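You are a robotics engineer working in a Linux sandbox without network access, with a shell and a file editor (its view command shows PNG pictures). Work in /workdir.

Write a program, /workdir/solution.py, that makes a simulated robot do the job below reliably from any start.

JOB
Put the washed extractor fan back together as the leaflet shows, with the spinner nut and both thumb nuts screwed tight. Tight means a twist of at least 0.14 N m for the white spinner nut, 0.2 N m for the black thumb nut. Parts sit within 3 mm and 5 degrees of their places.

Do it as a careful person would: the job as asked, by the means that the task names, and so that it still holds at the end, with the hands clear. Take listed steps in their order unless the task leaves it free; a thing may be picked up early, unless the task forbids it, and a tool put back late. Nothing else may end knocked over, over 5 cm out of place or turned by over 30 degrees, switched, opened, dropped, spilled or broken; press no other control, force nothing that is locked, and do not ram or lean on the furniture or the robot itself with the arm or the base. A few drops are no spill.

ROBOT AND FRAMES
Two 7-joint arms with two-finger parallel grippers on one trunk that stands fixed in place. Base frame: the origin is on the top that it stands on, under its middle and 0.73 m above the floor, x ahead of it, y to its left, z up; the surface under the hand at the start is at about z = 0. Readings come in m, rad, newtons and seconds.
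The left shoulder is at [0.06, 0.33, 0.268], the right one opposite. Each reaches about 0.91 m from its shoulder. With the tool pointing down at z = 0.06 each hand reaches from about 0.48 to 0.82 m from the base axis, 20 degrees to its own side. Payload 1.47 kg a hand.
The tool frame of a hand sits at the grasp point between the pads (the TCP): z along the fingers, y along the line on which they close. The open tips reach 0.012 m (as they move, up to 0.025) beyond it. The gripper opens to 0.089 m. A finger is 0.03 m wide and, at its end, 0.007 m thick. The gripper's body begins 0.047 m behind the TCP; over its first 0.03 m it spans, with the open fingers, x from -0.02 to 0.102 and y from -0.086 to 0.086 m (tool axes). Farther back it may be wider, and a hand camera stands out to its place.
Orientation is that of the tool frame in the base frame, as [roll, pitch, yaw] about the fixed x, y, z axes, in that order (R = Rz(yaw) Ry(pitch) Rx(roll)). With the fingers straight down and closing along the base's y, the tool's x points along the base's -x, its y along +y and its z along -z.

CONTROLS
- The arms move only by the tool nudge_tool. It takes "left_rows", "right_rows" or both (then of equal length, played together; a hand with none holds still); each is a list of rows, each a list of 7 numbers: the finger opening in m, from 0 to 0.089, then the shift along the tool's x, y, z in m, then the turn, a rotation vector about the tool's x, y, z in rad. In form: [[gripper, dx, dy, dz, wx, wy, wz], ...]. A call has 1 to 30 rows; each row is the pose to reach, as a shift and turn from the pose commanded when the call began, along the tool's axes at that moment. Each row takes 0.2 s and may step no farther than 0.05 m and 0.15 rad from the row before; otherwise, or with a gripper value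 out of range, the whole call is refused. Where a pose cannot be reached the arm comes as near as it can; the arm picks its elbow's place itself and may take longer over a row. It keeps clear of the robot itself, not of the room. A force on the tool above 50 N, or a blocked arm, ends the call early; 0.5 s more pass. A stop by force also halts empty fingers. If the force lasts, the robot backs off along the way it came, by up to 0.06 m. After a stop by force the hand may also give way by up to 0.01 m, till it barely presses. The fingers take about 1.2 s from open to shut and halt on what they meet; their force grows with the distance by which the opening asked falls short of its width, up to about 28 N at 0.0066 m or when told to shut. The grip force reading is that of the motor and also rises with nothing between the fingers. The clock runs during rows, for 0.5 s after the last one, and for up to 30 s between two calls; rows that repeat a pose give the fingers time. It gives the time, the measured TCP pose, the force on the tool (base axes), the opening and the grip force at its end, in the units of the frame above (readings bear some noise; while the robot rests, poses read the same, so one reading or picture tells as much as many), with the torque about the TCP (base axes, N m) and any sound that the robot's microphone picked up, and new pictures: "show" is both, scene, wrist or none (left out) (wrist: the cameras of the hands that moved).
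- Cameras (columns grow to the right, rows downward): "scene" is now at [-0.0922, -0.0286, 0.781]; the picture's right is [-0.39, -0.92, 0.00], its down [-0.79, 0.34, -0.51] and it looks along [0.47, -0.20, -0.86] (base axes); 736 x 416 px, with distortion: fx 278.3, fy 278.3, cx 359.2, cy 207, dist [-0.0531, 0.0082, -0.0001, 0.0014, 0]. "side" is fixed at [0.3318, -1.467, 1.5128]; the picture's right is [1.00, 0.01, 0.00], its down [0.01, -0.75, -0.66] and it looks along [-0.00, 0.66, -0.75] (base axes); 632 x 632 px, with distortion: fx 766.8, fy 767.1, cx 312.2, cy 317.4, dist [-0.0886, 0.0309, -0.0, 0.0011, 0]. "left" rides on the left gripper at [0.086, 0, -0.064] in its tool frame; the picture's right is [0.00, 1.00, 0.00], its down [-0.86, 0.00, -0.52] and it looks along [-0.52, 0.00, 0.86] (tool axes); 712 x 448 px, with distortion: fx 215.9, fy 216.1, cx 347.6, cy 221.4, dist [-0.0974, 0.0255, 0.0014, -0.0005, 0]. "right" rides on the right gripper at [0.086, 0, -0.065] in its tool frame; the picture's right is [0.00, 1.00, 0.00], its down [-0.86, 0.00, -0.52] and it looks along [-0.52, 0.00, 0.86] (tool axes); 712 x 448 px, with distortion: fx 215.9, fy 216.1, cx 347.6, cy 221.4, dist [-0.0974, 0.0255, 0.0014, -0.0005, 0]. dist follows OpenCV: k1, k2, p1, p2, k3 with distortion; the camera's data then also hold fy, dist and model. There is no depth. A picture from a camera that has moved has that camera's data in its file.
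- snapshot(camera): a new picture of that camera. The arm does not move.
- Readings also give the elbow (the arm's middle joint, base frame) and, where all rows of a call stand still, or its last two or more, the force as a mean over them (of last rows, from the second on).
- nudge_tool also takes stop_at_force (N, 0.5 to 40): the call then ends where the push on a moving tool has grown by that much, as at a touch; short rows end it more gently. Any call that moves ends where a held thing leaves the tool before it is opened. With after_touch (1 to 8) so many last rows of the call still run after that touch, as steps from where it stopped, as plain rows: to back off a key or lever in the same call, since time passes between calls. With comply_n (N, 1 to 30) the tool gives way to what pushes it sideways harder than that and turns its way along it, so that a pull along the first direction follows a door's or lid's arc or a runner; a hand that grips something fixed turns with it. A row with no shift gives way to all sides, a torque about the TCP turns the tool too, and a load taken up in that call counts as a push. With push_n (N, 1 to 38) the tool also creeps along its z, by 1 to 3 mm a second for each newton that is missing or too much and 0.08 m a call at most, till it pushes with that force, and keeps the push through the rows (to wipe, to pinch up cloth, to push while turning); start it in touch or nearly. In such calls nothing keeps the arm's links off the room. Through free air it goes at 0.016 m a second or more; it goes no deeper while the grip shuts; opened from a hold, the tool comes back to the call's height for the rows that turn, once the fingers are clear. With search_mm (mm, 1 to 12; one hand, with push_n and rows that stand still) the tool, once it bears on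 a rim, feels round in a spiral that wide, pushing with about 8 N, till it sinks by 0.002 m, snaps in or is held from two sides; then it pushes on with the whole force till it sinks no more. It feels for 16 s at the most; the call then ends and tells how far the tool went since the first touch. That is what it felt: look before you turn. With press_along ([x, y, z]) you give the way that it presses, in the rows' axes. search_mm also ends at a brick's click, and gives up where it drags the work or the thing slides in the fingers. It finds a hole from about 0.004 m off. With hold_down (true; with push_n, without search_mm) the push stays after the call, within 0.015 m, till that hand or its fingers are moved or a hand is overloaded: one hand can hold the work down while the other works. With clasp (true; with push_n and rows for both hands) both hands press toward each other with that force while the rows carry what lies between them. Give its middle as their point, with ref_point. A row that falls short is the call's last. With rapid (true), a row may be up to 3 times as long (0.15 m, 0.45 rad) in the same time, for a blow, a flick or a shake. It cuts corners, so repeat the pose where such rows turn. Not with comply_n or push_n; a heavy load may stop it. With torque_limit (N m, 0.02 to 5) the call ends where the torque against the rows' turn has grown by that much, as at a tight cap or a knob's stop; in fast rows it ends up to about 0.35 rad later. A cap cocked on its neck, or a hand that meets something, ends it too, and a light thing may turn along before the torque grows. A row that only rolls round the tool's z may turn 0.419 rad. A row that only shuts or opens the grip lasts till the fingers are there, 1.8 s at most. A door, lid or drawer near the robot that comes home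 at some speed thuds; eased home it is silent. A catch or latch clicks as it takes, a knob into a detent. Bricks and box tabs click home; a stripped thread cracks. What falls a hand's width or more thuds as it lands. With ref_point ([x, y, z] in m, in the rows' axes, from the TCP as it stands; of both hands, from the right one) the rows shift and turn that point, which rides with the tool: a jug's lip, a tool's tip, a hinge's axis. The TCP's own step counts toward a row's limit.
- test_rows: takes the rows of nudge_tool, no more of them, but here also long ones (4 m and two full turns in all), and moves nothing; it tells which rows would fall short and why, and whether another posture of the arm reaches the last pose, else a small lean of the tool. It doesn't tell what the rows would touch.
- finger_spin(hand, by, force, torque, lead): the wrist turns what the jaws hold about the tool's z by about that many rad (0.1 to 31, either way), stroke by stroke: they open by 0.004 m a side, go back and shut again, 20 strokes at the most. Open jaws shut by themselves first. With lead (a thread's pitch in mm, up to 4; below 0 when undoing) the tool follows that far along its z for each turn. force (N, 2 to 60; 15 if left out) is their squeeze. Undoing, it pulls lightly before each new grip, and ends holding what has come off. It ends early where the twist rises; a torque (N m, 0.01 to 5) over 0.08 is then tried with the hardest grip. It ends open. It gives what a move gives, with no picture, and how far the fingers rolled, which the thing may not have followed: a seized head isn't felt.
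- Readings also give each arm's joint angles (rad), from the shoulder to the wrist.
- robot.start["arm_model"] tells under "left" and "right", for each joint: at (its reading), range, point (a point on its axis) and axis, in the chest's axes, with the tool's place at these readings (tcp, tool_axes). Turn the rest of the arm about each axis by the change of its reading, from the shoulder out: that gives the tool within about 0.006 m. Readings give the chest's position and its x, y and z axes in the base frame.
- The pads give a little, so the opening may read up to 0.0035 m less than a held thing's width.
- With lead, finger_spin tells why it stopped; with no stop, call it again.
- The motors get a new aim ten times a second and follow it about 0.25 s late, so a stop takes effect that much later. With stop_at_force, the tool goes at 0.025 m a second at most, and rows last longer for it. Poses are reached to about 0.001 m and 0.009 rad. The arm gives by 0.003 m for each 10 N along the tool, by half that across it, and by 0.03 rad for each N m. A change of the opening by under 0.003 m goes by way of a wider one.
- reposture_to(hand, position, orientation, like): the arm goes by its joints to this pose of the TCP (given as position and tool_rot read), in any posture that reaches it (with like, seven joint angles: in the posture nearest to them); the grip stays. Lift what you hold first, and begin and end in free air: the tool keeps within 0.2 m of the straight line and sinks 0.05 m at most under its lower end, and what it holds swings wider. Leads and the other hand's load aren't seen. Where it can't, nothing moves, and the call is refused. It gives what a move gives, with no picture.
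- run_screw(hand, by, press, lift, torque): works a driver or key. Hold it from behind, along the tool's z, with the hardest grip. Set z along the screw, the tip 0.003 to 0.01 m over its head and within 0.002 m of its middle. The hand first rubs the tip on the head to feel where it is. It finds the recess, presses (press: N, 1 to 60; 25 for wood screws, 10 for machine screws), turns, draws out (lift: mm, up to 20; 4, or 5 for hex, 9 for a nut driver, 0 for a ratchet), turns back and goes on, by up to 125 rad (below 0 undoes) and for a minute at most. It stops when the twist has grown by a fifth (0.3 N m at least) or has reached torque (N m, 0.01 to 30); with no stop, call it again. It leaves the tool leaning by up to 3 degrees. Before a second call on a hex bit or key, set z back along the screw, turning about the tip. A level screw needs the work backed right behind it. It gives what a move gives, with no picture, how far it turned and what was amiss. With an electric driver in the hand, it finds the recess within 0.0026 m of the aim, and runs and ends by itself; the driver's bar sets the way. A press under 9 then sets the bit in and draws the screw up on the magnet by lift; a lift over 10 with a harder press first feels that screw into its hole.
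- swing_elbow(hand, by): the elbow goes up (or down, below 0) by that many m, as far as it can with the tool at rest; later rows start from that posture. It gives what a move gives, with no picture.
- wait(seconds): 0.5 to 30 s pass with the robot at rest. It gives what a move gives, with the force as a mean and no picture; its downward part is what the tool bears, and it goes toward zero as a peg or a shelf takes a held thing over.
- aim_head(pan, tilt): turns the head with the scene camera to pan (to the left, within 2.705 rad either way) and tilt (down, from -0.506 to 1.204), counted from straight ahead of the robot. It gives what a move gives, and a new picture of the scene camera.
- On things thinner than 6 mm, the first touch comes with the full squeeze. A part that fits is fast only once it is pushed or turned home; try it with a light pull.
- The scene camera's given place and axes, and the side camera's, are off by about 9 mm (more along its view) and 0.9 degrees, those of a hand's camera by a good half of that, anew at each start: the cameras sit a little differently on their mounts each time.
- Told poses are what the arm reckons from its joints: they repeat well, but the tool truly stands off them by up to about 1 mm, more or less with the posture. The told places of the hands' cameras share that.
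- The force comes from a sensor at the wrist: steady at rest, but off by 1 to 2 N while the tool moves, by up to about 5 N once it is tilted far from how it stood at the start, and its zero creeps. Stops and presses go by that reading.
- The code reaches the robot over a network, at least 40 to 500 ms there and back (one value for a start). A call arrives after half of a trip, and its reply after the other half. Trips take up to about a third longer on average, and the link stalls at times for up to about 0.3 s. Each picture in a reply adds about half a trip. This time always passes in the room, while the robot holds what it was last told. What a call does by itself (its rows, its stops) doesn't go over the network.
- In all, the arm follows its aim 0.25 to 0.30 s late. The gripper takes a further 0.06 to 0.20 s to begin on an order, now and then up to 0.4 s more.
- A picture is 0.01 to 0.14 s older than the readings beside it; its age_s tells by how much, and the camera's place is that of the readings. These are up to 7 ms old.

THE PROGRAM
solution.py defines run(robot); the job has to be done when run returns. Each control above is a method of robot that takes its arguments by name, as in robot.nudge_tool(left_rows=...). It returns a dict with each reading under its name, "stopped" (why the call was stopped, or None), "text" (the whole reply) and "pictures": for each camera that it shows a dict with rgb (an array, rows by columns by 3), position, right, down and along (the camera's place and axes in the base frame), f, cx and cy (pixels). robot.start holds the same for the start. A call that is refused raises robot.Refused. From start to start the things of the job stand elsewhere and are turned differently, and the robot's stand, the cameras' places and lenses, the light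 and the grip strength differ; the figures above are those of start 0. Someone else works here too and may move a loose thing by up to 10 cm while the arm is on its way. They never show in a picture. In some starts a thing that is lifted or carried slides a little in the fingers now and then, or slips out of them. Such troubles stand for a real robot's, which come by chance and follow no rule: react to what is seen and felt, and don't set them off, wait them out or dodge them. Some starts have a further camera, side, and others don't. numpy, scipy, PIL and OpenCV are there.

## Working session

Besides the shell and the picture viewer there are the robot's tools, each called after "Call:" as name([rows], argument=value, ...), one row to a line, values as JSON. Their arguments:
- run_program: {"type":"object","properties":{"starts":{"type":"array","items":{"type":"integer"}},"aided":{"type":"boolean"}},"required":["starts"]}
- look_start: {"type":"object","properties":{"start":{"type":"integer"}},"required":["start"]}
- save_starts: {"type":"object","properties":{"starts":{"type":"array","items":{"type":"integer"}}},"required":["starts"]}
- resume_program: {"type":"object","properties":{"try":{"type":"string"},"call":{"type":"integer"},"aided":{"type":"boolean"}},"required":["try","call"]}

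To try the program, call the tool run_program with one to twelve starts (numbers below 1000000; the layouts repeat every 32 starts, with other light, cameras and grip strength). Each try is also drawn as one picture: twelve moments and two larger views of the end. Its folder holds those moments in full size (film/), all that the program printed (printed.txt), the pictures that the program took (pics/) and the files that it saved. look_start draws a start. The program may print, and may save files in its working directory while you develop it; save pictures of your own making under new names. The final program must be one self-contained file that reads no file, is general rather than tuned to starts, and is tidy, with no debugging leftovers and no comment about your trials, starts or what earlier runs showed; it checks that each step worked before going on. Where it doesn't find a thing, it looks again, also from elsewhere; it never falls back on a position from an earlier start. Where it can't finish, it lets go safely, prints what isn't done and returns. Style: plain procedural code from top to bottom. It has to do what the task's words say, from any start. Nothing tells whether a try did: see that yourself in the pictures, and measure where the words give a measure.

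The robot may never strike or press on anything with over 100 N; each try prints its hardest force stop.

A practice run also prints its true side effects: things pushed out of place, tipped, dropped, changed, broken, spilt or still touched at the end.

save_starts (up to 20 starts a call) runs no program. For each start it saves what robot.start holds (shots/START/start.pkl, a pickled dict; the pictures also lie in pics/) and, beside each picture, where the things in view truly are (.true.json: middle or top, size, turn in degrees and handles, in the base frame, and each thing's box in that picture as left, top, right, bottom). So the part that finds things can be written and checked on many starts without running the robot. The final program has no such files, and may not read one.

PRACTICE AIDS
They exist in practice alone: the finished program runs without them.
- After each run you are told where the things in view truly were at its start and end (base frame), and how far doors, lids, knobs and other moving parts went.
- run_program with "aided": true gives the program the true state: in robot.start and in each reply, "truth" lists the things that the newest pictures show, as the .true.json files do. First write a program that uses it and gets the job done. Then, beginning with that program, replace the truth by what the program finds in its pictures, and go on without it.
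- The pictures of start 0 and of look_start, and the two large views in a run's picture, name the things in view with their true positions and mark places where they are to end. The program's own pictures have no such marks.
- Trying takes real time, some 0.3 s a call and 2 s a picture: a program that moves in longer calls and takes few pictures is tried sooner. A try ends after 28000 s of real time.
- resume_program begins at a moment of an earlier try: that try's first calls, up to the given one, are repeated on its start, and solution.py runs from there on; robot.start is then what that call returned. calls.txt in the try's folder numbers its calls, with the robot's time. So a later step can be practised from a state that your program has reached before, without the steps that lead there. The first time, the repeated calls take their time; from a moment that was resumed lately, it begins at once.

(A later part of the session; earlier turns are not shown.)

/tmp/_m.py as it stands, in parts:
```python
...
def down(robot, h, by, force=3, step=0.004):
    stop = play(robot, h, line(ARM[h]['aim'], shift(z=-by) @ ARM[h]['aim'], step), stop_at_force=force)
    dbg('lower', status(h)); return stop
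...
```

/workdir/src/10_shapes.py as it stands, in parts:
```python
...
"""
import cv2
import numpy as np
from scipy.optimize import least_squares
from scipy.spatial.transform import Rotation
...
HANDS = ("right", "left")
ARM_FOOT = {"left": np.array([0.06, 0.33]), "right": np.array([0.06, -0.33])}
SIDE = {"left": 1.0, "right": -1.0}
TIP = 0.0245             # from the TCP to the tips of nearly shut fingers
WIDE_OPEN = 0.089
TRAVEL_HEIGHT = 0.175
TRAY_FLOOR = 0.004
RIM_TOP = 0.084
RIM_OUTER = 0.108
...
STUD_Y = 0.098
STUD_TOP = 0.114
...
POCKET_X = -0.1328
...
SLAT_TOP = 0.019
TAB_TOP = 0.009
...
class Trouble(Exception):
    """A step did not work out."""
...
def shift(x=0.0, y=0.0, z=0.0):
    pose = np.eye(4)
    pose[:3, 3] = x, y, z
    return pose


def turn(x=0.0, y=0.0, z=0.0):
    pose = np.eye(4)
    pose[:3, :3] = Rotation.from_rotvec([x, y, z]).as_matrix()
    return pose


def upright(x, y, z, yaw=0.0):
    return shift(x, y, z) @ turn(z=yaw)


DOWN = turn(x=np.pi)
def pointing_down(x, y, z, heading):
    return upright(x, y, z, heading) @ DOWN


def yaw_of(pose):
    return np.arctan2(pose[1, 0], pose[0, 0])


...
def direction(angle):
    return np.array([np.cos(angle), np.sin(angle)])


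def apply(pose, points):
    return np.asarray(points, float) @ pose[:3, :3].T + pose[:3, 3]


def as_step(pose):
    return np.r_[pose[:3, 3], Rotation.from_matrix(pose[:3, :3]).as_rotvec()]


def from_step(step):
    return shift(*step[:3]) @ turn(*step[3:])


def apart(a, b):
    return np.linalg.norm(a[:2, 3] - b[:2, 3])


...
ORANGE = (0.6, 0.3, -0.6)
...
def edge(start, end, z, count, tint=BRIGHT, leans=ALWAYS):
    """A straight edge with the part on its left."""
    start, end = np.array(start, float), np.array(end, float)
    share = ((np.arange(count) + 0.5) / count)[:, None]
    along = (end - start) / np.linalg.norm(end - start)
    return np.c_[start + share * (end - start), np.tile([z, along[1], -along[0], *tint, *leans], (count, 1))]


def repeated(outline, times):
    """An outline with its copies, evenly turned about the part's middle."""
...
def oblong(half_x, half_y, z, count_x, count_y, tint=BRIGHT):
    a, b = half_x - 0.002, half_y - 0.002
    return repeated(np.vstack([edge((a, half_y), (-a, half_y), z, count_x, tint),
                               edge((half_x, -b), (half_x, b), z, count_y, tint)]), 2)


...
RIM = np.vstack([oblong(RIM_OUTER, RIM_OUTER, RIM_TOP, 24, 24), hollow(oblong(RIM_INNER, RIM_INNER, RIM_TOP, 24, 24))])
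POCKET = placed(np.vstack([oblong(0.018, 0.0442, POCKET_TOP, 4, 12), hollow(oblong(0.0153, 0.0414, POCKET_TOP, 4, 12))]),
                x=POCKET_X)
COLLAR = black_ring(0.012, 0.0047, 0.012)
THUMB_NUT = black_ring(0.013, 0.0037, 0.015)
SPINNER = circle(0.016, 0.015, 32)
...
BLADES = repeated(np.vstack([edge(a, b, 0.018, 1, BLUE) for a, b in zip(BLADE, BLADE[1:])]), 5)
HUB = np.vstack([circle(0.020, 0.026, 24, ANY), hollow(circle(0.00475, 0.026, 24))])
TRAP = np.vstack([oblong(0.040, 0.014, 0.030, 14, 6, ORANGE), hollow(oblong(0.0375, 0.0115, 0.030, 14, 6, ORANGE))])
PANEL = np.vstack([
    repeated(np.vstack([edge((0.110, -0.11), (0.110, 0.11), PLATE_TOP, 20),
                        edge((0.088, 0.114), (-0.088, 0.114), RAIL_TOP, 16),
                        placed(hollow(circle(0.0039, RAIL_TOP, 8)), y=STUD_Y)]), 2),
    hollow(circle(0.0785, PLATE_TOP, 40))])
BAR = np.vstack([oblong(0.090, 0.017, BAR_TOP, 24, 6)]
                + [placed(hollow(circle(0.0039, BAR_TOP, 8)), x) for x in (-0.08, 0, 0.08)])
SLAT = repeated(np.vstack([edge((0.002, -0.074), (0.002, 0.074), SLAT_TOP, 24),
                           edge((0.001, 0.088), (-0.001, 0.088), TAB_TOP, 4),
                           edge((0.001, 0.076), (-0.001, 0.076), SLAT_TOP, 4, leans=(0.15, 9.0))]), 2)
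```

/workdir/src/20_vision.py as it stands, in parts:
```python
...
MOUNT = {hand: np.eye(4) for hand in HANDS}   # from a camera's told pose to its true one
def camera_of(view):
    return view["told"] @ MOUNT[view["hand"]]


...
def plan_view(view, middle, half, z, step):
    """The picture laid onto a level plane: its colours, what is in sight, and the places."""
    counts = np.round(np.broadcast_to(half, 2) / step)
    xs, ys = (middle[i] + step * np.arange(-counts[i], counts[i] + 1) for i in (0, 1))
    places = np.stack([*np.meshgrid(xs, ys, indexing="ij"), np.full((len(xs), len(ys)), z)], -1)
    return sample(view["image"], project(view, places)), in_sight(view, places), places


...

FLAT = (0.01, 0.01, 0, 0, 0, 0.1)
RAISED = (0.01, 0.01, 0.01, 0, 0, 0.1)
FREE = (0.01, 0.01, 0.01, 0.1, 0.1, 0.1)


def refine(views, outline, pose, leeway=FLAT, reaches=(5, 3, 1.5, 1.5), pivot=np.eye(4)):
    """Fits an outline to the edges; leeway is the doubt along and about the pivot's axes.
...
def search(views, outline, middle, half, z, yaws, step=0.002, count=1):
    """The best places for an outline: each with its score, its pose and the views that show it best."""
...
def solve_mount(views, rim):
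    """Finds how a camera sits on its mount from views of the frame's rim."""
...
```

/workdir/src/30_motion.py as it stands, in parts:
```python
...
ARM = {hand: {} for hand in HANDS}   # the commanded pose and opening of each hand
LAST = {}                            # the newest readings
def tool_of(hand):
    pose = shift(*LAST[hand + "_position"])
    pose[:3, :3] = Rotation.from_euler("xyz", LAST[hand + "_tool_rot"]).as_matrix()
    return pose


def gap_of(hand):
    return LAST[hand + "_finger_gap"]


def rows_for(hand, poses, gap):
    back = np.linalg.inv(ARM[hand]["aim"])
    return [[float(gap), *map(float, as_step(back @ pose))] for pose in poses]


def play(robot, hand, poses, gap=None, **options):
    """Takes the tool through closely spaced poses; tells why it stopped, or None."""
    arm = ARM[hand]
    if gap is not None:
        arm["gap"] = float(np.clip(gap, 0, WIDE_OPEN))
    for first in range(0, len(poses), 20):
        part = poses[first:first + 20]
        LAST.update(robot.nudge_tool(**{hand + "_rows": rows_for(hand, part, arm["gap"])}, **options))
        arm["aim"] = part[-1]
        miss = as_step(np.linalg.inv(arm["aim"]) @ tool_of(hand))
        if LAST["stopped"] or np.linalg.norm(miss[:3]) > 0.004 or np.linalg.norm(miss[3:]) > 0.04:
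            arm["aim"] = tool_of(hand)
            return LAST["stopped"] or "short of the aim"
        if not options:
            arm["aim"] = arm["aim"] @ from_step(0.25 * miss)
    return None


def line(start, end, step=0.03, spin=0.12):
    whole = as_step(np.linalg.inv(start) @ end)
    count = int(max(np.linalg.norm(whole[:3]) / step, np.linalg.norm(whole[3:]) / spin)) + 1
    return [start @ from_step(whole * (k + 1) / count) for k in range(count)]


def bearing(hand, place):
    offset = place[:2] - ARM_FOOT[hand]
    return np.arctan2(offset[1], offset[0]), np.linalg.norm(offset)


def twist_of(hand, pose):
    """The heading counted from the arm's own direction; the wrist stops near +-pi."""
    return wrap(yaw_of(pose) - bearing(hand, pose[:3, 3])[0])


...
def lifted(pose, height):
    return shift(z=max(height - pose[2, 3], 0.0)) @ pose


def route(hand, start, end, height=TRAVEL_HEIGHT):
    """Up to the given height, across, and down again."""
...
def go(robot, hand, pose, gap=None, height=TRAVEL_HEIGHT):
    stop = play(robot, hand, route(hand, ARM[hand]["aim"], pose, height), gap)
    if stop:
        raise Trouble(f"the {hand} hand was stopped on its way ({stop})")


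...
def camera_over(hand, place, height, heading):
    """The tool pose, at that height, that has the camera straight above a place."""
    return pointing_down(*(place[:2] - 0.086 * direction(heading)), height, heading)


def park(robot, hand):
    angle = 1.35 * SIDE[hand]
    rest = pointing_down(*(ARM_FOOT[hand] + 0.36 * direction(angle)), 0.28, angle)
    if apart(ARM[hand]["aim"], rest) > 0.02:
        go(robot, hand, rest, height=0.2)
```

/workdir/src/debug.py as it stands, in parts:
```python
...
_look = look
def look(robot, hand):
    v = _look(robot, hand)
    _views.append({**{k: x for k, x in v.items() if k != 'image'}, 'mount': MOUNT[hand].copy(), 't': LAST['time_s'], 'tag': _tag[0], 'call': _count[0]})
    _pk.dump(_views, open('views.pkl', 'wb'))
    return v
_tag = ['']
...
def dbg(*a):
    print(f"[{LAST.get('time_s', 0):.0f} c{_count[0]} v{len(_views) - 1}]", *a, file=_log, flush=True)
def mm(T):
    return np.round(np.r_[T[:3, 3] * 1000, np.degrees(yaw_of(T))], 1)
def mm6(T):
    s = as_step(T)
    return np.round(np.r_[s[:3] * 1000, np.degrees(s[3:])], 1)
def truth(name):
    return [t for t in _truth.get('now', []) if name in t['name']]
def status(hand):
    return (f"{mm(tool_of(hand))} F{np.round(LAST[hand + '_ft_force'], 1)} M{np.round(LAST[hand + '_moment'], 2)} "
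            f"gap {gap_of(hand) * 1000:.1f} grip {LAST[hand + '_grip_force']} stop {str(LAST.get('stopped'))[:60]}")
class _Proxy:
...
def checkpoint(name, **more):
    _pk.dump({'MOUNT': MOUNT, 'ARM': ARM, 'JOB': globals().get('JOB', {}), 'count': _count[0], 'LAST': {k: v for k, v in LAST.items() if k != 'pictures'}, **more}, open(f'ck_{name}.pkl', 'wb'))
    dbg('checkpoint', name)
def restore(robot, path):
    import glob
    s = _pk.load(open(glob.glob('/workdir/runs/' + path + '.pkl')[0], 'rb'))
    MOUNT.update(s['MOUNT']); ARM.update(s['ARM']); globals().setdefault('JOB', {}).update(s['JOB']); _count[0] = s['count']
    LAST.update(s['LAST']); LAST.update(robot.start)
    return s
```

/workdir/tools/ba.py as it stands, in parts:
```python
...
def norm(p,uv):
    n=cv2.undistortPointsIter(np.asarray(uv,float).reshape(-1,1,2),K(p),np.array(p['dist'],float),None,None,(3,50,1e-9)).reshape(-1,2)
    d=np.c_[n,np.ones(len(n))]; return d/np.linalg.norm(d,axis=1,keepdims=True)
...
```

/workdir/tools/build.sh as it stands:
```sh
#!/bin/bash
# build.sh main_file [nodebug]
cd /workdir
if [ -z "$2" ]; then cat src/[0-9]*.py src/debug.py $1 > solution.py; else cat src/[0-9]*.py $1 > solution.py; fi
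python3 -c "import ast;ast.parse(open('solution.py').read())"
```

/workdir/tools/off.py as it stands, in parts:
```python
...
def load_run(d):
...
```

```bash
cd /workdir && python3 - <<'E'
s=open('src/10_shapes.py').read()
s=s.replace('''import cv2
import numpy as np
''','''from types import SimpleNamespace

import cv2
import numpy as np
''')
s=s[:s.index('SLAT = repeated')]
s+='''SLAT = repeated(np.vstack([edge((0.074, 0.002), (-0.074, 0.002), SLAT_TOP, 24),
                           edge((0.088, -0.001), (0.088, 0.001), TAB_TOP, 4),
                           edge((0.076, -0.001), (0.076, 0.001), SLAT_TOP, 4, leans=(0.15, 9.0))]), 2)

FLAT = (0.01, 0.01, 0, 0, 0, 0.1)       # leeway of a fit, along and about a part's axes
RAISED = (0.01, 0.01, 0.01, 0, 0, 0.1)
FREE = (0.01, 0.01, 0.01, 0.1, 0.1, 0.1)


# --------------------------------------------------------------------- parts

def make_part(name, outline, hold, width, opening, hand="right", rough=None, yaws=(0.0,), turns=24,
              slides=(0.0,), floor=0.002, leeway=RAISED):
    """What there is to know about a kind of part.

    The fingers close along its y axis with their tips at hold, which may slide
    along x; turns is how many evenly spaced holds are alike. It is first sought
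    by its rough outline at the given yaws, lying at the height floor.
    """
    return SimpleNamespace(name=name, outline=outline, hold=hold, width=width, opening=opening, hand=hand,
                           rough=outline if rough is None else rough, yaws=yaws, turns=turns, slides=slides,
                           floor=floor, leeway=leeway)


SLIDES = (0.0, -0.005, 0.005)
PARTS = {part.name: part for part in (
    make_part("collar", COLLAR, (0, 0, 0.003), 0.0236, 0.036, slides=SLIDES),
    make_part("propeller", HUB, (0, 0, 0.014), 0.040, 0.050, rough=BLADES, yaws=np.arange(0, 1.25, 0.06)),
    make_part("spinner nut", SPINNER, (0, 0, 0.004), 0.0318, 0.044, slides=SLIDES),
    make_part("oil trap", TRAP, (0, 0, 0.020), 0.028, 0.040, rough=oblong(0.040, 0.014, 0.030, 14, 6, ORANGE),
              yaws=np.arange(0, np.pi, 0.08), turns=2),
    make_part("panel", PANEL, (0, 0.097, 0.006), 0.034, 0.046, "left", PANEL[::2], np.arange(0, np.pi, 0.03),
              turns=2, floor=TRAY_FLOOR, leeway=FREE),
    make_part("slat", SLAT, (0, 0, 0.003), 0.004, 0.010, rough=SLAT[::2], yaws=np.arange(0, np.pi, np.pi / 120),
              turns=2, floor=TRAY_FLOOR),
    make_part("clamp bar", BAR, (-0.047, 0, 0.0065), 0.014, 0.024, "left", BAR[::2], np.arange(0, np.pi, 0.03),
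              turns=2, floor=0.012, leeway=FREE),
    make_part("thumb nut", THUMB_NUT, (0, 0, 0.006), 0.0256, 0.038, slides=SLIDES))}
'''
open('src/10_shapes.py','w').write(s)
s=open('src/20_vision.py').read()
s=s.replace('''FLAT = (0.01, 0.01, 0, 0, 0, 0.1)
RAISED = (0.01, 0.01, 0.01, 0, 0, 0.1)
FREE = (0.01, 0.01, 0.01, 0.1, 0.1, 0.1)


''','')
open('src/20_vision.py','w').write(s)

s=open('src/30_motion.py').read()
s=s.replace('''        if LAST["stopped"] or np.linalg.norm(miss[:3]) > 0.004 or np.linalg.norm(miss[3:]) > 0.04:
            arm["aim"] = tool_of(hand)
            return LAST["stopped"] or "short of the aim"
        if not options:
            arm["aim"] = arm["aim"] @ from_step(0.25 * miss)
''','''        if LAST["stopped"] or "push_n" in options:
            arm["aim"] = tool_of(hand)
            return LAST["stopped"]
        if np.linalg.norm(miss[:3]) > 0.004 or np.linalg.norm(miss[3:]) > 0.04:
            arm["aim"] = tool_of(hand)
            return "short of the aim"
        if not options:
            arm["aim"] = arm["aim"] @ from_step(0.25 * miss)
''')
s=s.replace('''    return shift(z=max(height - pose[2, 3], 0.0)) @ pose
''','''    """The pose drawn back along the fingers to the given height."""
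    return pose @ shift(z=max(height - pose[2, 3], 0.0) / min(pose[2, 2], -0.5))
''')
s=s.replace('''def look(robot, hand):''','''def within_reach(robot, hand, pose):
    """Whether the hand can go to a pose by its usual route."""
    poses = route(hand, ARM[hand]["aim"], pose)
    poses = poses[::-1][::len(poses) // 25 + 1][::-1]
    try:
        reply = robot.test_rows(**{hand + "_rows": rows_for(hand, poses, ARM[hand]["gap"])})
    except robot.Refused:
        return False
    return f"{hand} hand would fall short" not in reply


def grip(robot, hand, gap):
    play(robot, hand, [ARM[hand]["aim"]], gap)


def feel_to(robot, hand, pose, force=4.0):
    """Moves straight and slowly; tells whether a touch stopped the hand."""
    return play(robot, hand, line(ARM[hand]["aim"], pose, 0.005), stop_at_force=force) is not None


def rise(robot, hand, height=TRAVEL_HEIGHT):
    return play(robot, hand, line(ARM[hand]["aim"], lifted(ARM[hand]["aim"], height), 0.02))


def look(robot, hand):''')
open('src/30_motion.py','w').write(s)
E
cat > src/40_find.py <<'E'


# ------------------------------------------------------------ finding things

PLACES = {}       # where the frame, and what is mounted on it, was last seen
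SURVEYS = {}      # the newest round of views of each hand
TAKEN = []        # places from which a part was taken since then


def survey(robot, hand, radius=0.33, offset=0.0):
    """Takes a round of pictures of the table."""
    SURVEYS[hand] = []
    TAKEN.clear()
    for angle in (-1.9, -1.2, -0.5, 0.2, 0.9, 1.5) if hand == "right" else (0.8, 0.1, -0.6, -1.2):
        place = ARM_FOOT[hand] + radius * direction(angle + offset)
        go(robot, hand, pointing_down(*place, 0.27, angle + offset + SIDE[hand] * np.pi / 2), WIDE_OPEN)
        SURVEYS[hand].append(look(robot, hand))


def spot_frame(views):
    """The frame's pose, with its pocket on the side where the pictures show it."""
    _, pose, views = search(views, RIM[::3], (0.35, 0.0), (0.25, 0.5), 0.0, np.arange(-0.8, 0.8, 0.06), 0.004)[0]
    pose, _ = refine(views[:1], RIM, pose, RAISED, (8, 5, 3, 1.5))
    quarters = [pose @ turn(z=k * np.pi / 2) for k in range(4)]
    pose = max(quarters, key=lambda quarter: max(refine([view], POCKET, quarter, FLAT, (4, 2))[1] for view in views))
    return upright(*pose[:2, 3], 0, yaw_of(pose))


def calibrate(robot, hand):
    """Looks over the table, finds the frame and, by it, the true place of the hand's camera."""
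    for radius, offset in ((0.33, 0.0), (0.30, -0.2), (0.36, -0.1)):
        survey(robot, hand, radius, offset)
        rim = spot_frame(SURVEYS[hand])
        views = []
        for x, y, height, heading in ((0, -0.07, 0.19, -1.57), (0.06, -0.05, 0.15, -0.3), (0.08, 0, 0.22, 0),
                                      (0.06, 0.05, 0.15, 0.3), (0, 0.07, 0.19, 1.57)):
            go(robot, hand, camera_over(hand, rim[:2, 3] + [x, y], height, heading), WIDE_OPEN, 0.15)
            views.append(look(robot, hand))
        rim = solve_mount(views, rim)
        if rim is not None:
            PLACES["frame"] = rim
            dbg("frame", hand, mm(rim), mm6(MOUNT[hand]))
            return
    raise Trouble(f"the {hand} hand's camera does not find the frame")


def lies_loose(pose):
    """Whether a place is clear of the frame and of the arms' feet."""
    on_frame = abs(apply(np.linalg.inv(PLACES["frame"]), pose[:3, 3])[:2]).max() < RIM_OUTER + 0.005
    return not on_frame and min(bearing(hand, pose[:3, 3])[1] for hand in HANDS) > 0.075


def likely_places(part):
    """Where the survey shows something like the part, best first."""
    middle = (0.28, 0.36 * SIDE[part.hand])
    finds = []
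    for score, pose, views in search(SURVEYS[part.hand], part.rough, middle, (0.38, 0.5), part.floor,
                                     part.yaws, 0.003, 12):
        if lies_loose(pose) and all(apart(pose, place) > 0.012 for place in TAKEN):
            pose, share = refine(views, part.outline, pose, RAISED, (3, 1.5, 1.5))
            finds.append((score + 0.5 * share, pose))
    finds.sort(key=lambda find: -find[0])
    dbg("likely", part.name, [(round(s, 2), mm(p)[:2].tolist()) for s, p in finds[:4]])
    return [pose for merit, pose in finds[:4] if merit > 0.6]


def overlook(robot, hand, place):
    """A view of a place and its surroundings from above."""
    angle, radius = bearing(hand, place)
    heading = angle + SIDE[hand] * np.pi / 2
    camera = ARM_FOOT[hand] + max(radius, 0.24) * direction(angle) + 0.045 * direction(heading)
    go(robot, hand, camera_over(hand, camera, TRAVEL_HEIGHT, heading), WIDE_OPEN)
    return look(robot, hand)


def spot(view, part, hint):
    """The pose of such a part near the hint, or None."""
    finds = []
    for score, pose, _ in search([view], part.rough, hint[:2, 3], 0.12, part.floor, part.yaws, count=8):
        if score < 0.3 or not lies_loose(pose):
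            continue
        black = part.name in ("collar", "thumb nut")
        pose, share = refine([view], part.outline, pose, FLAT if black else RAISED)
        rival = 0.0
        if black:
            rival = refine([view], THUMB_NUT if part.name == "collar" else COLLAR, pose)[1]
        dbg("  spot", part.name, round(score, 2), mm(pose), round(share, 2), round(rival, 2))
        if share > max(0.55, rival) and abs(pose[2, 3] - part.floor) < 0.025:
            finds.append((score + share - apart(pose, hint), pose))
    return max(finds, key=lambda find: find[0])[1] if finds else None


def locate(robot, part, hint):
    """Finds a loose part: near the hint, where the survey showed it, or by a new survey."""
    for fresh in (None, (0.30, -0.25), (0.38, -0.1)):
        if fresh:
            survey(robot, part.hand, *fresh)
        for place in ([hint] if hint is not None and not fresh else []) + likely_places(part):
            view = overlook(robot, part.hand, place[:3, 3])
            pose = spot(view, part, place)
            if pose is not None:
                return pose, view
    raise Trouble(f"the {part.name} is not to be found")
E
cat > src/50_grasp.py <<'E'


# ------------------------------------------------------------------ grasping

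BUMPS = []        # places where a finger came down on something


def grid(xs, ys, zs):
    return np.stack(np.meshgrid(xs, ys, zs), -1).reshape(-1, 3)


def finger_points(gap):
    reach = gap / 2 + np.array([-0.002, 0.003, 0.008])
    return grid(np.linspace(-0.015, 0.015, 7), np.r_[reach, -reach], [TIP])


def body_points(gap):
    """Points on the hand's hull behind the finger tips."""
    return np.vstack([
        grid([-0.015, 0.015], [gap / 2 + extra, -gap / 2 - extra], [z])
        for extra, z in ((0.013, 0.015), (0.013, -0.008), (0.03, -0.02), (0.045, -0.04), (0.045, -0.06))]
        + [grid([-0.025, 0.025], [-0.05, 0, 0.05], [-0.047]), grid([-0.045, 0.045], [-0.045, 0, 0.045], [-0.08]),
           grid([0.07, 0.085, 0.102], np.linspace(-0.045, 0.045, 5), [-0.054])])


def clearance(points):
    """How far points stay from the frame and what is mounted on it."""
    boxes = [((0, 0), (RIM_OUTER, RIM_OUTER), RIM_TOP), ((POCKET_X, 0), (0.018, 0.045), 0.075),
             ((0, STUD_Y), (0.012, 0.012), STUD_TOP), ((0, -STUD_Y), (0.012, 0.012), STUD_TOP)]
    if "panel" in PLACES:
        boxes.append(((0, 0), (0.114, 0.116), 0.118))
    local = apply(np.linalg.inv(PLACES["frame"]), points)
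    return np.min([np.linalg.norm(np.maximum(np.c_[abs(local[:, :2] - middle) - half, local[:, 2] - top], 0), axis=1)
                   for middle, half, top in boxes])


def clutter_map(view, middle, z, own=0.0):
    """A function that tells how busy the picture is at given places; bare table or tray gives zero."""
    step, half = 0.002, 0.2
    colours, seen, places = plan_view(view, middle, half, z, step)
    shades = cv2.GaussianBlur(np.log(np.maximum(colours, 0) + 25), (0, 0), 0.7)
    busy = np.clip((np.hypot(*np.gradient(shades, axis=(0, 1))).max(2) - 0.035) / 0.1, 0, 1)
    busy[~seen] = 0.3
    busy[np.linalg.norm(places[..., :2] - middle, axis=2) < own] = 0
    busy = cv2.GaussianBlur(cv2.dilate(busy, np.ones((3, 3))), (0, 0), 1.0)

    def at(points):
        cells = np.clip(np.round((points[:, :2] - middle + half) / step).astype(int), 0, len(busy) - 1)
        return busy[cells[:, 0], cells[:, 1]]
    return at


def hold_of(part, slide=0.0, lean=0.0):
    """The tool's pose in the part's axes; leaning, its camera side comes down."""
    tips = shift(part.hold[0] + slide, part.hold[1], max(part.hold[2] - 0.015 * np.sin(lean), 0.002))
    return tips @ shift(z=0.015 * np.sin(lean)) @ turn(y=lean) @ DOWN @ shift(z=-TIP)


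def hand_cost(hand, tool, gap, clutter):
    """How cramped a tool pose is; infinite where the hand or the arm has no room."""
    wrist = tool @ shift(z=-0.186)
    if abs(twist_of(hand, tool)) > 2.8 or bearing(hand, wrist[:3, 3])[1] < 0.185:
        return np.inf
    fingers, body = apply(tool, finger_points(gap)), apply(tool, body_points(gap))
    hull = np.vstack([fingers, body])
    room = min(clearance(hull - back * tool[:3, 2]) for back in (0, 0.04, 0.08))
    if room < 0.002 or body[-15:, 2].min() < 0.018:
        return np.inf
    low = body[-15:][body[-15:, 2] < 0.042]
    bumped = sum(np.linalg.norm(fingers[:, :2] - place, axis=1).min() < 0.004 for place in BUMPS)
    return (clutter(fingers).mean() + clutter(low).sum() / 15 + 0.3 * bumped + 10 * max(0.015 - room, 0)
            + 0.02 * abs(twist_of(hand, tool) - SIDE[hand]))


def first_in_reach(robot, hand, options):
    """Of (cost, pose, hold) options, the cheapest that the arm reaches."""
    options = sorted((option for option in options if option[0] < np.inf), key=lambda option: option[0])
    for cost, pose, hold in options[:60]:
        if within_reach(robot, hand, pose @ hold):
            dbg("  choice", round(cost, 2), mm(pose), mm6(np.linalg.inv(DOWN) @ hold), "of", len(options))
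            return pose, hold
    raise Trouble("no hold is within reach")


def plan_grasp(robot, part, pose, view):
    """The part's pose, turned to suit the hand, and the hold on it."""
    clutter = clutter_map(view, pose[:2, 3], pose[2, 3] + 0.008, part.width / 2 + 0.005)
    options = []
    for k in range(part.turns):
        turned = pose @ turn(z=2 * np.pi * k / part.turns)
        for lean in np.arange(0, 0.62, 0.075) if part.turns > 2 else (0.0,):
            for slide in part.slides:
                hold = hold_of(part, slide, lean)
                cost = hand_cost(part.hand, turned @ hold, part.opening, clutter)
                options.append((cost + 8 * abs(slide) + 0.2 * (lean > 0) + 0.3 * lean, turned, hold))
    return first_in_reach(robot, part.hand, options)


def holding(part):
    return abs(gap_of(part.hand) - part.width) < 0.0028 and ARM[part.hand]["gap"] == 0


def pick(robot, part, pose, view):
    """Takes hold of a part seen in a view and lifts it; gives its pose in the tool's axes."""
    hand = part.hand
    pose, hold = plan_grasp(robot, part, pose, view)
    go(robot, hand, pose @ hold @ shift(z=-0.038), part.opening)
    near = look(robot, hand)
    pose, share = refine([view, near], part.outline, pose, part.leeway, (8, 5, 3, 1.5, 1.5))
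    dbg("  hover", mm(pose), round(share, 2), "truth", tr(part.name, pose))
    if share < 0.4 or not -0.004 < pose[2, 3] < 0.04:
        raise Trouble(f"the {part.name} is no longer where it was")
    tool = pose @ hold
    play(robot, hand, line(ARM[hand]["aim"], tool @ shift(z=-0.032)))
    if feel_to(robot, hand, tool) and tool_of(hand)[2, 3] - tool[2, 3] > 0.004:
        BUMPS.extend(apply(tool, [[0, side * (part.opening / 2 + 0.004), TIP] for side in (1, -1)])[:, :2])
        raise Trouble(f"a finger came down on something beside the {part.name}")
    grip(robot, hand, 0.0)
    dbg("  shut", status(hand))
    if not holding(part):
        grip(robot, hand, part.opening)
        raise Trouble(f"the fingers did not close on the {part.name}")
    TAKEN.append(pose)
    held = np.linalg.inv(tool_of(hand)) @ pose
    meant = np.linalg.inv(hold)
    slip = as_step(held @ hold)
    held = from_step(slip * [1, 0, 1, 0, 1, 0]) @ meant
    rise(robot, hand, tool[2, 3] + 0.04)
    if not holding(part):
        raise Trouble(f"the {part.name} slipped out of the fingers")
    return held


def set_down(robot, part, held):
    """Puts a held part on a bare spot where the hand has room; gives its pose."""
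    hand = part.hand
    angle, _ = bearing(hand, tool_of(hand)[:3, 3])
    options = []
    for view in SURVEYS[hand]:
        middle = camera_of(view)[:2, 3]
        clutter = clutter_map(view, middle, 0.004)
        for place in middle + grid(np.arange(-0.14, 0.15, 0.02), np.arange(-0.14, 0.15, 0.02), [0])[:, :2]:
            azimuth, radius = bearing(hand, place)
            if not 0.21 < radius < 0.4 or place[0] < 0.05:
                continue
            spot_ = upright(*place, 0.0, azimuth)
            around = apply(spot_, grid(np.linspace(-0.036, 0.036, 7), np.linspace(-0.036, 0.036, 7), [0.02]))
            if clearance(around) < 0.04:
                continue
            for turned in (spot_, spot_ @ turn(z=1.2), spot_ @ turn(z=-1.2)):
                options.append((3 * clutter(around).mean() + 0.05 * abs(azimuth - angle)
                                + hand_cost(hand, turned @ np.linalg.inv(held), part.opening, clutter),
                                turned, np.linalg.inv(held)))
    pose, hold = first_in_reach(robot, hand, options)
    go(robot, hand, shift(z=0.03) @ pose @ hold)
    feel_to(robot, hand, shift(z=-0.002) @ pose @ hold, 3.0)
    pose = tool_of(hand) @ held
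    dbg("  set down", mm(pose), status(hand))
    grip(robot, hand, part.opening)
    rise(robot, hand)
    return pose


def fetch(robot, part, hint):
    """Finds and lifts a part; one that needs a leaning hold is first moved to where it does not."""
    held = pick(robot, part, *locate(robot, part, hint))
    if held[2, 2] > -0.998:
        held = pick(robot, part, *locate(robot, part, set_down(robot, part, held)))
    return held
E
cat >> src/debug.py <<'E'
def tr(name, pose=None):
    key = {'spinner nut': 'spinner', 'clamp bar': 'bar', 'thumb nut': 'thumb', 'oil trap': 'oil'}.get(name, name)
    T = truth(key)
    if pose is not None and T: T = [min(T, key=lambda t: np.linalg.norm(np.array(t['centre']) - pose[:3, 3]))]
    return [([round(c * 1000) for c in t['centre'][:2]], [round(c * 1000) for c in t['foot_top_z']], t['yaw'] + 90, t['tilt']) for t in T]
def went():
    skip = ('time_s', 'left_', 'right_', 'chest', 'head pan', 'right joints', 'left joints')
    return ' | '.join(l for l in LAST['text'].split('\n') if not l.startswith(skip))
E
cat > src/main_picks.py <<'E'


def run(robot):
    robot = _Proxy(robot)
    LAST.update(robot.start)
    for hand in HANDS:
        ARM[hand].update(aim=tool_of(hand), gap=WIDE_OPEN)
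    for hand in HANDS:
        park(robot, hand)
    _tag[0] = 'cal'
    calibrate(robot, 'right')
    checkpoint('cal')
    for name in ('collar', 'propeller', 'spinner nut', 'oil trap', 'thumb nut', 'slat'):
        part = PARTS[name]; _tag[0] = name
        try:
            pose, view = locate(robot, part, None)
            pose, hold = plan_grasp(robot, part, pose, view)
            go(robot, 'right', pose @ hold @ shift(z=-0.038), part.opening)
            near = look(robot, 'right')
            pose, share = refine([view, near], part.outline, pose, part.leeway, (8, 5, 3, 1.5, 1.5))
            dbg("  hover", mm(pose), round(share, 2), "truth", tr(part.name, pose))
        except Trouble as t:
            dbg('TROUBLE', t)
E
sed -i "s/'JOB': globals().get('JOB', {}),/'JOB': globals().get('JOB', {}), 'PLACES': PLACES, 'TAKEN': TAKEN, 'SURVEYS': {h: [{**v, 'image': v['image'].astype(np.float16)} for v in vs] for h, vs in SURVEYS.items()},/" src/debug.py
sed -i "s/    LAST.update(s\['LAST'\]); LAST.update(robot.start)/    PLACES.update(s['PLACES']); TAKEN.extend(s['TAKEN']); SURVEYS.update({h: [{**v, 'image': v['image'].astype(np.float32)} for v in vs] for h, vs in s['SURVEYS'].items()})\n    LAST.update(s['LAST']); LAST.update(robot.start)/" src/debug.py
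sed -i 's/^def mm(T)/def dbg(*a): print(*a)\ndef mm6(T): return np.round(as_step(T)*[1000,1000,1000,57.3,57.3,57.3],1)\ndef mm(T)/' tools/off.py
cat > /tmp/t2.py <<'E'
exec(open('/workdir/tools/off.py').read())
import time
for run,s in (('007_start0',0),('007_start19',19)):
    V=load_run(run)
    SURVEYS['right']=V[:6]; SURVEYS['left']=[v for v in V if v['hand']=='left'][:4]
    t0=time.time(); PLACES['frame']=spot_frame(V[:6]); print(mm(PLACES['frame']),mm(spot_frame(SURVEYS['left'])),time.time()-t0)
    for p in PARTS.values():
        t0=time.time(); likely_places(p); print(round(time.time()-t0,1))
    for v in V[11:13]:
        for n in ('collar','thumb nut'): spot(v,PARTS[n],camera_of(v))
E
python3 /tmp/t2.py; tools/build.sh src/main_picks.py; df -h /workdir | tail -1
```

```text
[ 323.4 -202.1    0.    -0.2] [ 322.8 -201.5    0.    -0.3] 1.6177985668182373
likely collar [(np.float64(1.04), [156.0, -464.0]), (np.float64(1.0), [514.5, -619.0]), (np.float64(0.86), [397.8, -519.8]), (np.float64(0.61), [216.4, -321.7])]
1.2
likely propeller [(np.float64(1.16), [262.8, -416.6]), (np.float64(0.48), [250.3, -430.1]), (np.float64(0.34), [240.6, -425.9]), (np.float64(0.3), [274.4, -406.2])]
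2.5
likely spinner nut [(np.float64(1.31), [526.6, -535.0]), (np.float64(0.89), [322.4, -411.7]), (np.float64(0.83), [212.1, -384.4]), (np.float64(0.78), [286.1, -471.9])]
1.0
likely oil trap [(np.float64(0.95), [376.4, -385.5]), (np.float64(0.63), [373.3, -407.4]), (np.float64(0.62), [378.1, -372.9]), (np.float64(0.6), [186.0, -204.2])]
2.8
likely panel [(np.float64(1.11), [308.4, 53.6]), (np.float64(0.55), [307.7, 105.4]), (np.float64(0.52), [285.9, 53.4]), (np.float64(0.5), [307.9, 161.4])]
5.7
likely slat [(np.float64(1.19), [312.0, -592.1]), (np.float64(1.18), [290.0, -592.7]), (np.float64(1.17), [267.9, -592.6]), (np.float64(1.16), [334.0, -592.6])]
6.4
likely clamp bar [(np.float64(1.29), [308.4, 258.9]), (np.float64(1.25), [308.0, 202.9]), (np.float64(0.85), [307.7, -44.8]), (np.float64(0.82), [321.4, 258.8])]
4.4
likely thumb nut [(np.float64(1.08), [400.3, -517.8]), (np.float64(1.03), [516.1, -618.8]), (np.float64(0.95), [156.2, -464.1]), (np.float64(0.66), [155.9, -464.1])]
1.7
  spot collar 0.55 [ 156.8 -463.3    2.     0.7] 0.89 0.33
  spot collar 0.41 [ 212.9 -470.3    2.     5.3] 0.11 0.11
  spot collar 0.36 [ 240.2 -527.4    2.     0.4] 0.22 0.22
  spot collar 0.35 [ 263.  -529.     2.     0.6] 0.25 0.22
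  spot collar 0.32 [ 216.7 -528.6    2.    -0. ] 0.11 0.22
  spot thumb nut 0.6 [ 157.9 -462.8    2.    -5. ] 0.33 0.94
  spot thumb nut 0.43 [ 257.5 -526.8    2.     0.2] 0.11 0.25
  spot thumb nut 0.41 [ 279.1 -528.2    2.    -9.4] 0.17 0.11
  spot thumb nut 0.41 [ 236.5 -527.6    2.    -0.1] 0.25 0.19
  spot thumb nut 0.38 [ 210.2 -470.3    2.     0.5] 0.14 0.08
  spot thumb nut 0.35 [ 279.4 -543.9    2.   -14.6] 0.17 0.14
  spot thumb nut 0.34 [ 259.2 -555.7    2.     0. ] 0.17 0.08
  spot thumb nut 0.33 [ 279.3 -559.1    2.    19.4] 0.22 0.17
  spot collar 0.58 [ 157.6 -462.8    2.     2.3] 0.67 0.44
  spot collar 0.35 [ 362.7 -374.9    2.     1.5] 0.14 0.17
  spot collar 0.34 [ 287.1 -425.2    2.    -2.3] 0.17 0.11
  spot collar 0.34 [ 262.9 -416.6    2.     0. ] 0.33 0.11
  spot collar 0.33 [ 360.9 -392.6    2.     1. ] 0.14 0.17
  spot collar 0.32 [ 278.6 -437.5    2.    -0. ] 0.17 0.11
  spot collar 0.31 [ 365.3 -357.3    2.     0.2] 0.13 0.17
  spot collar 0.31 [ 325.1 -406.7    2.     0. ] 0.25 0.22
  spot thumb nut 0.64 [ 159.9 -462.4    2.    -0.3] 0.47 0.72
  spot thumb nut 0.34 [ 362.  -361.3    2.    -0.5] 0.12 0.14
  spot thumb nut 0.34 [ 263.8 -417.4    2.     0. ] 0.14 0.33
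  spot thumb nut 0.34 [ 276.7 -436.9    2.    -0.1] 0.17 0.17
  spot thumb nut 0.32 [ 359.9 -380.9    2.    -3.4] 0.14 0.17
  spot thumb nut 0.32 [ 285.2 -422.1    2.    -0. ] 0.12 0.14
  spot thumb nut 0.31 [ 219.8 -458.5    2.     0. ] 0.19 0.22
  spot thumb nut 0.3 [ 324.4 -408.6    2.    -0. ] 0.33 0.22
[329.4 100.7   0.    0.1] [328.   99.9   0.   -0. ] 1.4018685817718506
likely collar [(np.float64(1.13), [82.6, -223.0]), (np.float64(0.98), [399.2, -47.9]), (np.float64(0.91), [485.9, -223.0]), (np.float64(0.5), [184.6, -373.5])]
1.1
likely propeller [(np.float64(1.14), [263.5, -114.8]), (np.float64(0.37), [279.8, -119.0]), (np.float64(0.35), [270.0, -129.5]), (np.float64(0.28), [263.0, -105.9])]
3.2
likely spinner nut [(np.float64(1.3), [522.4, -334.5]), (np.float64(0.88), [274.8, -54.9]), (np.float64(0.83), [212.5, -84.1]), (np.float64(0.74), [218.3, -154.1])]
1.2
likely oil trap [(np.float64(0.79), [392.0, -284.7]), (np.float64(0.63), [229.4, -326.2]), (np.float64(0.62), [228.3, -274.3]), (np.float64(0.62), [253.5, -312.5])]
3.8
likely panel [(np.float64(1.22), [306.1, 353.8]), (np.float64(0.62), [306.1, 405.1]), (np.float64(0.54), [306.0, 331.4]), (np.float64(0.51), [306.2, 381.7])]
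5.7
likely slat [(np.float64(1.19), [312.3, -291.0]), (np.float64(1.18), [224.5, -291.2]), (np.float64(1.17), [246.8, -291.1]), (np.float64(1.17), [334.4, -290.4])]
7.4
likely clamp bar [(np.float64(1.29), [306.3, 502.4]), (np.float64(0.83), [306.5, 256.7]), (np.float64(0.8), [306.4, 450.7]), (np.float64(0.8), [293.2, 502.4])]
3.4
likely thumb nut [(np.float64(1.08), [85.0, -222.4]), (np.float64(1.0), [487.8, -222.2]), (np.float64(0.81), [399.9, -46.8]), (np.float64(0.53), [-13.3, -345.4])]
1.4
  spot collar 0.61 [398.6 -47.6   2.    0.1] 0.86 0.42
  spot collar 0.4 [ 283.6 -108.3    2.     0.3] 0.33 0.28
  spot thumb nut 0.66 [398.9 -46.3   2.    0.5] 0.36 0.86
  spot thumb nut 0.34 [ 285.6 -107.3    2.    -3.2] 0.33 0.44
  spot collar 0.37 [249.1 -93.6   2.    3.7] 0.22 0.14
  spot collar 0.35 [ 279.5 -134.4    2.    -0. ] 0.19 0.19
  spot collar 0.33 [263.9 -87.8   2.    2.3] 0.19 0.14
  spot collar 0.32 [ 219.  -159.8    2.     0. ] 0.25 0.25
  spot collar 0.32 [206.9 -83.4   2.   -0. ] 0.33 0.31
  spot collar 0.3 [ 263.6 -114.     2.    -0. ] 0.31 0.14
  spot thumb nut 0.36 [ 277.9 -133.8    2.    -0.1] 0.17 0.19
  spot thumb nut 0.35 [251.1 -93.2   2.   13.5] 0.14 0.14
  spot thumb nut 0.33 [208.1 -85.2   2.   -0.2] 0.33 0.28
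  spot thumb nut 0.33 [263.3 -89.4   2.   -0. ] 0.11 0.22
  spot thumb nut 0.32 [ 219.1 -156.5    2.     0. ] 0.22 0.22
  spot thumb nut 0.32 [387.6 -58.1   2.    0.7] 0.14 0.17
  spot thumb nut 0.3 [ 326.3 -105.9    2.    15.7] 0.28 0.25
/dev/vda        252G  1.9G   80G   3% /
```

Call:
run_program(starts=[12,14,19,26], aided=true)

```text
start 12: the program ran to its end; ended at 118 s after 58 calls; force stops 0; side effects: none; picture: runs/024_start12/film.png
truly, at the start (base frame, m): extractor fan frame middle [0.307, -0.2, 0.057], turned -90.0 degrees; black shaft collar middle [0.114, -0.248, 0.006], turned -130.0 degrees; blue propeller middle [0.266, -0.415, 0.017], turned -90.0 degrees; orange oil trap middle [0.065, -0.527, 0.015], turned 75.0 degrees; white front panel middle [0.308, 0.054, 0.015], turned -90.0 degrees; cream louvre slat middle [0.202, -0.59, 0.014], turned -90.0 degrees; cream louvre slat middle [0.224, -0.59, 0.014], turned -90.0 degrees; cream louvre slat middle [0.246, -0.59, 0.014], turned -90.0 degrees; cream louvre slat middle [0.268, -0.59, 0.014], turned -90.0 degrees; cream louvre slat middle [0.29, -0.59, 0.014], turned -90.0 degrees; cream louvre slat middle [0.312, -0.59, 0.014], turned -90.0 degrees; cream louvre slat middle [0.334, -0.59, 0.014], turned -90.0 degrees; silver clamp bar middle [0.308, 0.259, 0.02], turned -90.0 degrees; silver clamp bar middle [0.308, 0.203, 0.02], turned -90.0 degrees; white spinner nut middle [0.407, -0.614, 0.014], turned -59.0 degrees; black thumb nut middle [0.367, -0.492, 0.012], turned 16.0 degrees
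truly, at the end (base frame, m): extractor fan frame middle [0.307, -0.2, 0.057], turned -90.0 degrees; black shaft collar middle [0.114, -0.248, 0.006], turned -130.0 degrees; blue propeller middle [0.266, -0.415, 0.017], turned -90.0 degrees; orange oil trap middle [0.065, -0.527, 0.015], turned 75.0 degrees; white front panel middle [0.308, 0.054, 0.015], turned -90.0 degrees; cream louvre slat middle [0.202, -0.59, 0.014], turned -90.0 degrees; cream louvre slat middle [0.224, -0.59, 0.014], turned -90.0 degrees; cream louvre slat middle [0.246, -0.59, 0.014], turned -90.0 degrees; cream louvre slat middle [0.268, -0.59, 0.014], turned -90.0 degrees; cream louvre slat middle [0.29, -0.59, 0.014], turned -90.0 degrees; cream louvre slat middle [0.312, -0.59, 0.014], turned -90.0 degrees; cream louvre slat middle [0.334, -0.59, 0.014], turned -90.0 degrees; silver clamp bar middle [0.308, 0.259, 0.02], turned -90.0 degrees; silver clamp bar middle [0.308, 0.203, 0.02], turned -90.0 degrees; white spinner nut middle [0.407, -0.614, 0.014], turned -59.0 degrees; black thumb nut middle [0.367, -0.492, 0.012], turned 16.0 degrees

start 14: the program ran to its end; ended at 168 s after 82 calls; force stops 0; side effects: none; picture: runs/024_start14/film.png
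truly, at the start (base frame, m): extractor fan frame middle [0.307, -0.2, 0.057], turned -90.0 degrees; black shaft collar middle [0.403, -0.37, 0.01], turned -90.0 degrees; blue propeller middle [0.266, -0.415, 0.017], turned -90.0 degrees; orange oil trap middle [0.405, -0.625, 0.019], turned -90.0 degrees; white front panel middle [0.303, 0.059, 0.015], turned -91.0 degrees; cream louvre slat middle [0.202, -0.59, 0.014], turned -90.0 degrees; cream louvre slat middle [0.224, -0.59, 0.014], turned -90.0 degrees; cream louvre slat middle [0.246, -0.59, 0.014], turned -90.0 degrees; cream louvre slat middle [0.268, -0.59, 0.014], turned -90.0 degrees; cream louvre slat middle [0.29, -0.59, 0.014], turned -90.0 degrees; cream louvre slat middle [0.312, -0.59, 0.014], turned -90.0 degrees; cream louvre slat middle [0.334, -0.59, 0.014], turned -90.0 degrees; silver clamp bar middle [0.306, 0.264, 0.02], turned -91.0 degrees; silver clamp bar middle [0.305, 0.208, 0.02], turned -91.0 degrees; white spinner nut middle [0.134, -0.396, 0.01], turned -145.0 degrees; black thumb nut middle [0.151, -0.492, 0.008], turned -63.0 degrees
truly, at the end (base frame, m): extractor fan frame middle [0.307, -0.2, 0.057], turned -90.0 degrees; black shaft collar middle [0.403, -0.37, 0.01], turned -90.0 degrees; blue propeller middle [0.266, -0.415, 0.017], turned -90.0 degrees; orange oil trap middle [0.405, -0.625, 0.019], turned -90.0 degrees; white front panel middle [0.303, 0.059, 0.015], turned -91.0 degrees; cream louvre slat middle [0.202, -0.59, 0.014], turned -90.0 degrees; cream louvre slat middle [0.224, -0.59, 0.014], turned -90.0 degrees; cream louvre slat middle [0.246, -0.59, 0.014], turned -90.0 degrees; cream louvre slat middle [0.268, -0.59, 0.014], turned -90.0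 degrees; cream louvre slat middle [0.29, -0.59, 0.014], turned -90.0 degrees; cream louvre slat middle [0.312, -0.59, 0.014], turned -90.0 degrees; cream louvre slat middle [0.334, -0.59, 0.014], turned -90.0 degrees; silver clamp bar middle [0.306, 0.264, 0.02], turned -91.0 degrees; silver clamp bar middle [0.305, 0.208, 0.02], turned -91.0 degrees; white spinner nut middle [0.134, -0.396, 0.01], turned -145.0 degrees; black thumb nut middle [0.151, -0.492, 0.008], turned -63.0 degrees

start 19: the program ran to its end; ended at 122 s after 65 calls; force stops 0; side effects: none; picture: runs/024_start19/film.png
truly, at the start (base frame, m): extractor fan frame middle [0.307, 0.1, 0.057], turned -90.0 degrees; black shaft collar middle [0.398, -0.049, 0.01], turned 53.0 degrees; blue propeller middle [0.266, -0.115, 0.017], turned -90.0 degrees; orange oil trap middle [0.391, -0.284, 0.019], turned 131.0 degrees; white front panel middle [0.308, 0.354, 0.015], turned -90.0 degrees; cream louvre slat middle [0.202, -0.29, 0.014], turned -90.0 degrees; cream louvre slat middle [0.224, -0.29, 0.014], turned -90.0 degrees; cream louvre slat middle [0.246, -0.29, 0.014], turned -90.0 degrees; cream louvre slat middle [0.268, -0.29, 0.014], turned -90.0 degrees; cream louvre slat middle [0.29, -0.29, 0.014], turned -90.0 degrees; cream louvre slat middle [0.312, -0.29, 0.014], turned -90.0 degrees; cream louvre slat middle [0.334, -0.29, 0.014], turned -90.0 degrees; silver clamp bar middle [0.308, 0.559, 0.02], turned -90.0 degrees; silver clamp bar middle [0.308, 0.503, 0.02], turned -90.0 degrees; white spinner nut middle [0.52, -0.334, 0.01], turned -63.0 degrees; black thumb nut middle [0.084, -0.222, 0.008], turned -121.0 degrees
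truly, at the end (base frame, m): extractor fan frame middle [0.307, 0.1, 0.057], turned -90.0 degrees; black shaft collar middle [0.398, -0.049, 0.01], turned 53.0 degrees; blue propeller middle [0.266, -0.115, 0.017], turned -90.0 degrees; orange oil trap middle [0.391, -0.284, 0.019], turned 131.0 degrees; white front panel middle [0.308, 0.354, 0.015], turned -90.0 degrees; cream louvre slat middle [0.202, -0.29, 0.014], turned -90.0 degrees; cream louvre slat middle [0.224, -0.29, 0.014], turned -90.0 degrees; cream louvre slat middle [0.246, -0.29, 0.014], turned -90.0 degrees; cream louvre slat middle [0.268, -0.29, 0.014], turned -90.0 degrees; cream louvre slat middle [0.29, -0.29, 0.014], turned -90.0 degrees; cream louvre slat middle [0.312, -0.29, 0.014], turned -90.0 degrees; cream louvre slat middle [0.334, -0.29, 0.014], turned -90.0 degrees; silver clamp bar middle [0.308, 0.559, 0.02], turned -90.0 degrees; silver clamp bar middle [0.308, 0.503, 0.02], turned -90.0 degrees; white spinner nut middle [0.52, -0.334, 0.01], turned -63.0 degrees; black thumb nut middle [0.084, -0.222, 0.008], turned -121.0 degrees

start 26: the program ran to its end; ended at 120 s after 58 calls; force stops 0; side effects: none; picture: runs/024_start26/film.png
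truly, at the start (base frame, m): extractor fan frame middle [0.307, -0.2, 0.057], turned -90.0 degrees; black shaft collar middle [0.109, -0.192, 0.006], turned 11.0 degrees; blue propeller middle [0.266, -0.415, 0.017], turned -90.0 degrees; orange oil trap middle [0.507, -0.635, 0.015], turned -131.0 degrees; white front panel middle [0.308, 0.054, 0.015], turned -90.0 degrees; cream louvre slat middle [0.202, -0.59, 0.014], turned -90.0 degrees; cream louvre slat middle [0.224, -0.59, 0.014], turned -90.0 degrees; cream louvre slat middle [0.246, -0.59, 0.014], turned -90.0 degrees; cream louvre slat middle [0.268, -0.59, 0.014], turned -90.0 degrees; cream louvre slat middle [0.29, -0.59, 0.014], turned -90.0 degrees; cream louvre slat middle [0.312, -0.59, 0.014], turned -90.0 degrees; cream louvre slat middle [0.334, -0.59, 0.014], turned -90.0 degrees; silver clamp bar middle [0.308, 0.259, 0.02], turned -90.0 degrees; silver clamp bar middle [0.308, 0.203, 0.02], turned -90.0 degrees; white spinner nut middle [0.006, -0.495, 0.01], turned -6.0 degrees; black thumb nut middle [0.37, -0.512, 0.012], turned 134.0 degrees
truly, at the end (base frame, m): extractor fan frame middle [0.307, -0.2, 0.057], turned -90.0 degrees; black shaft collar middle [0.109, -0.192, 0.006], turned 11.0 degrees; blue propeller middle [0.266, -0.415, 0.017], turned -90.0 degrees; orange oil trap middle [0.507, -0.635, 0.015], turned -131.0 degrees; white front panel middle [0.308, 0.054, 0.015], turned -90.0 degrees; cream louvre slat middle [0.202, -0.59, 0.014], turned -90.0 degrees; cream louvre slat middle [0.224, -0.59, 0.014], turned -90.0 degrees; cream louvre slat middle [0.246, -0.59, 0.014], turned -90.0 degrees; cream louvre slat middle [0.268, -0.59, 0.014], turned -90.0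 degrees; cream louvre slat middle [0.29, -0.59, 0.014], turned -90.0 degrees; cream louvre slat middle [0.312, -0.59, 0.014], turned -90.0 degrees; cream louvre slat middle [0.334, -0.59, 0.014], turned -90.0 degrees; silver clamp bar middle [0.308, 0.259, 0.02], turned -90.0 degrees; silver clamp bar middle [0.308, 0.203, 0.02], turned -90.0 degrees; white spinner nut middle [0.006, -0.495, 0.01], turned -6.0 degrees; black thumb nut middle [0.37, -0.512, 0.012], turned 134.0 degrees
```

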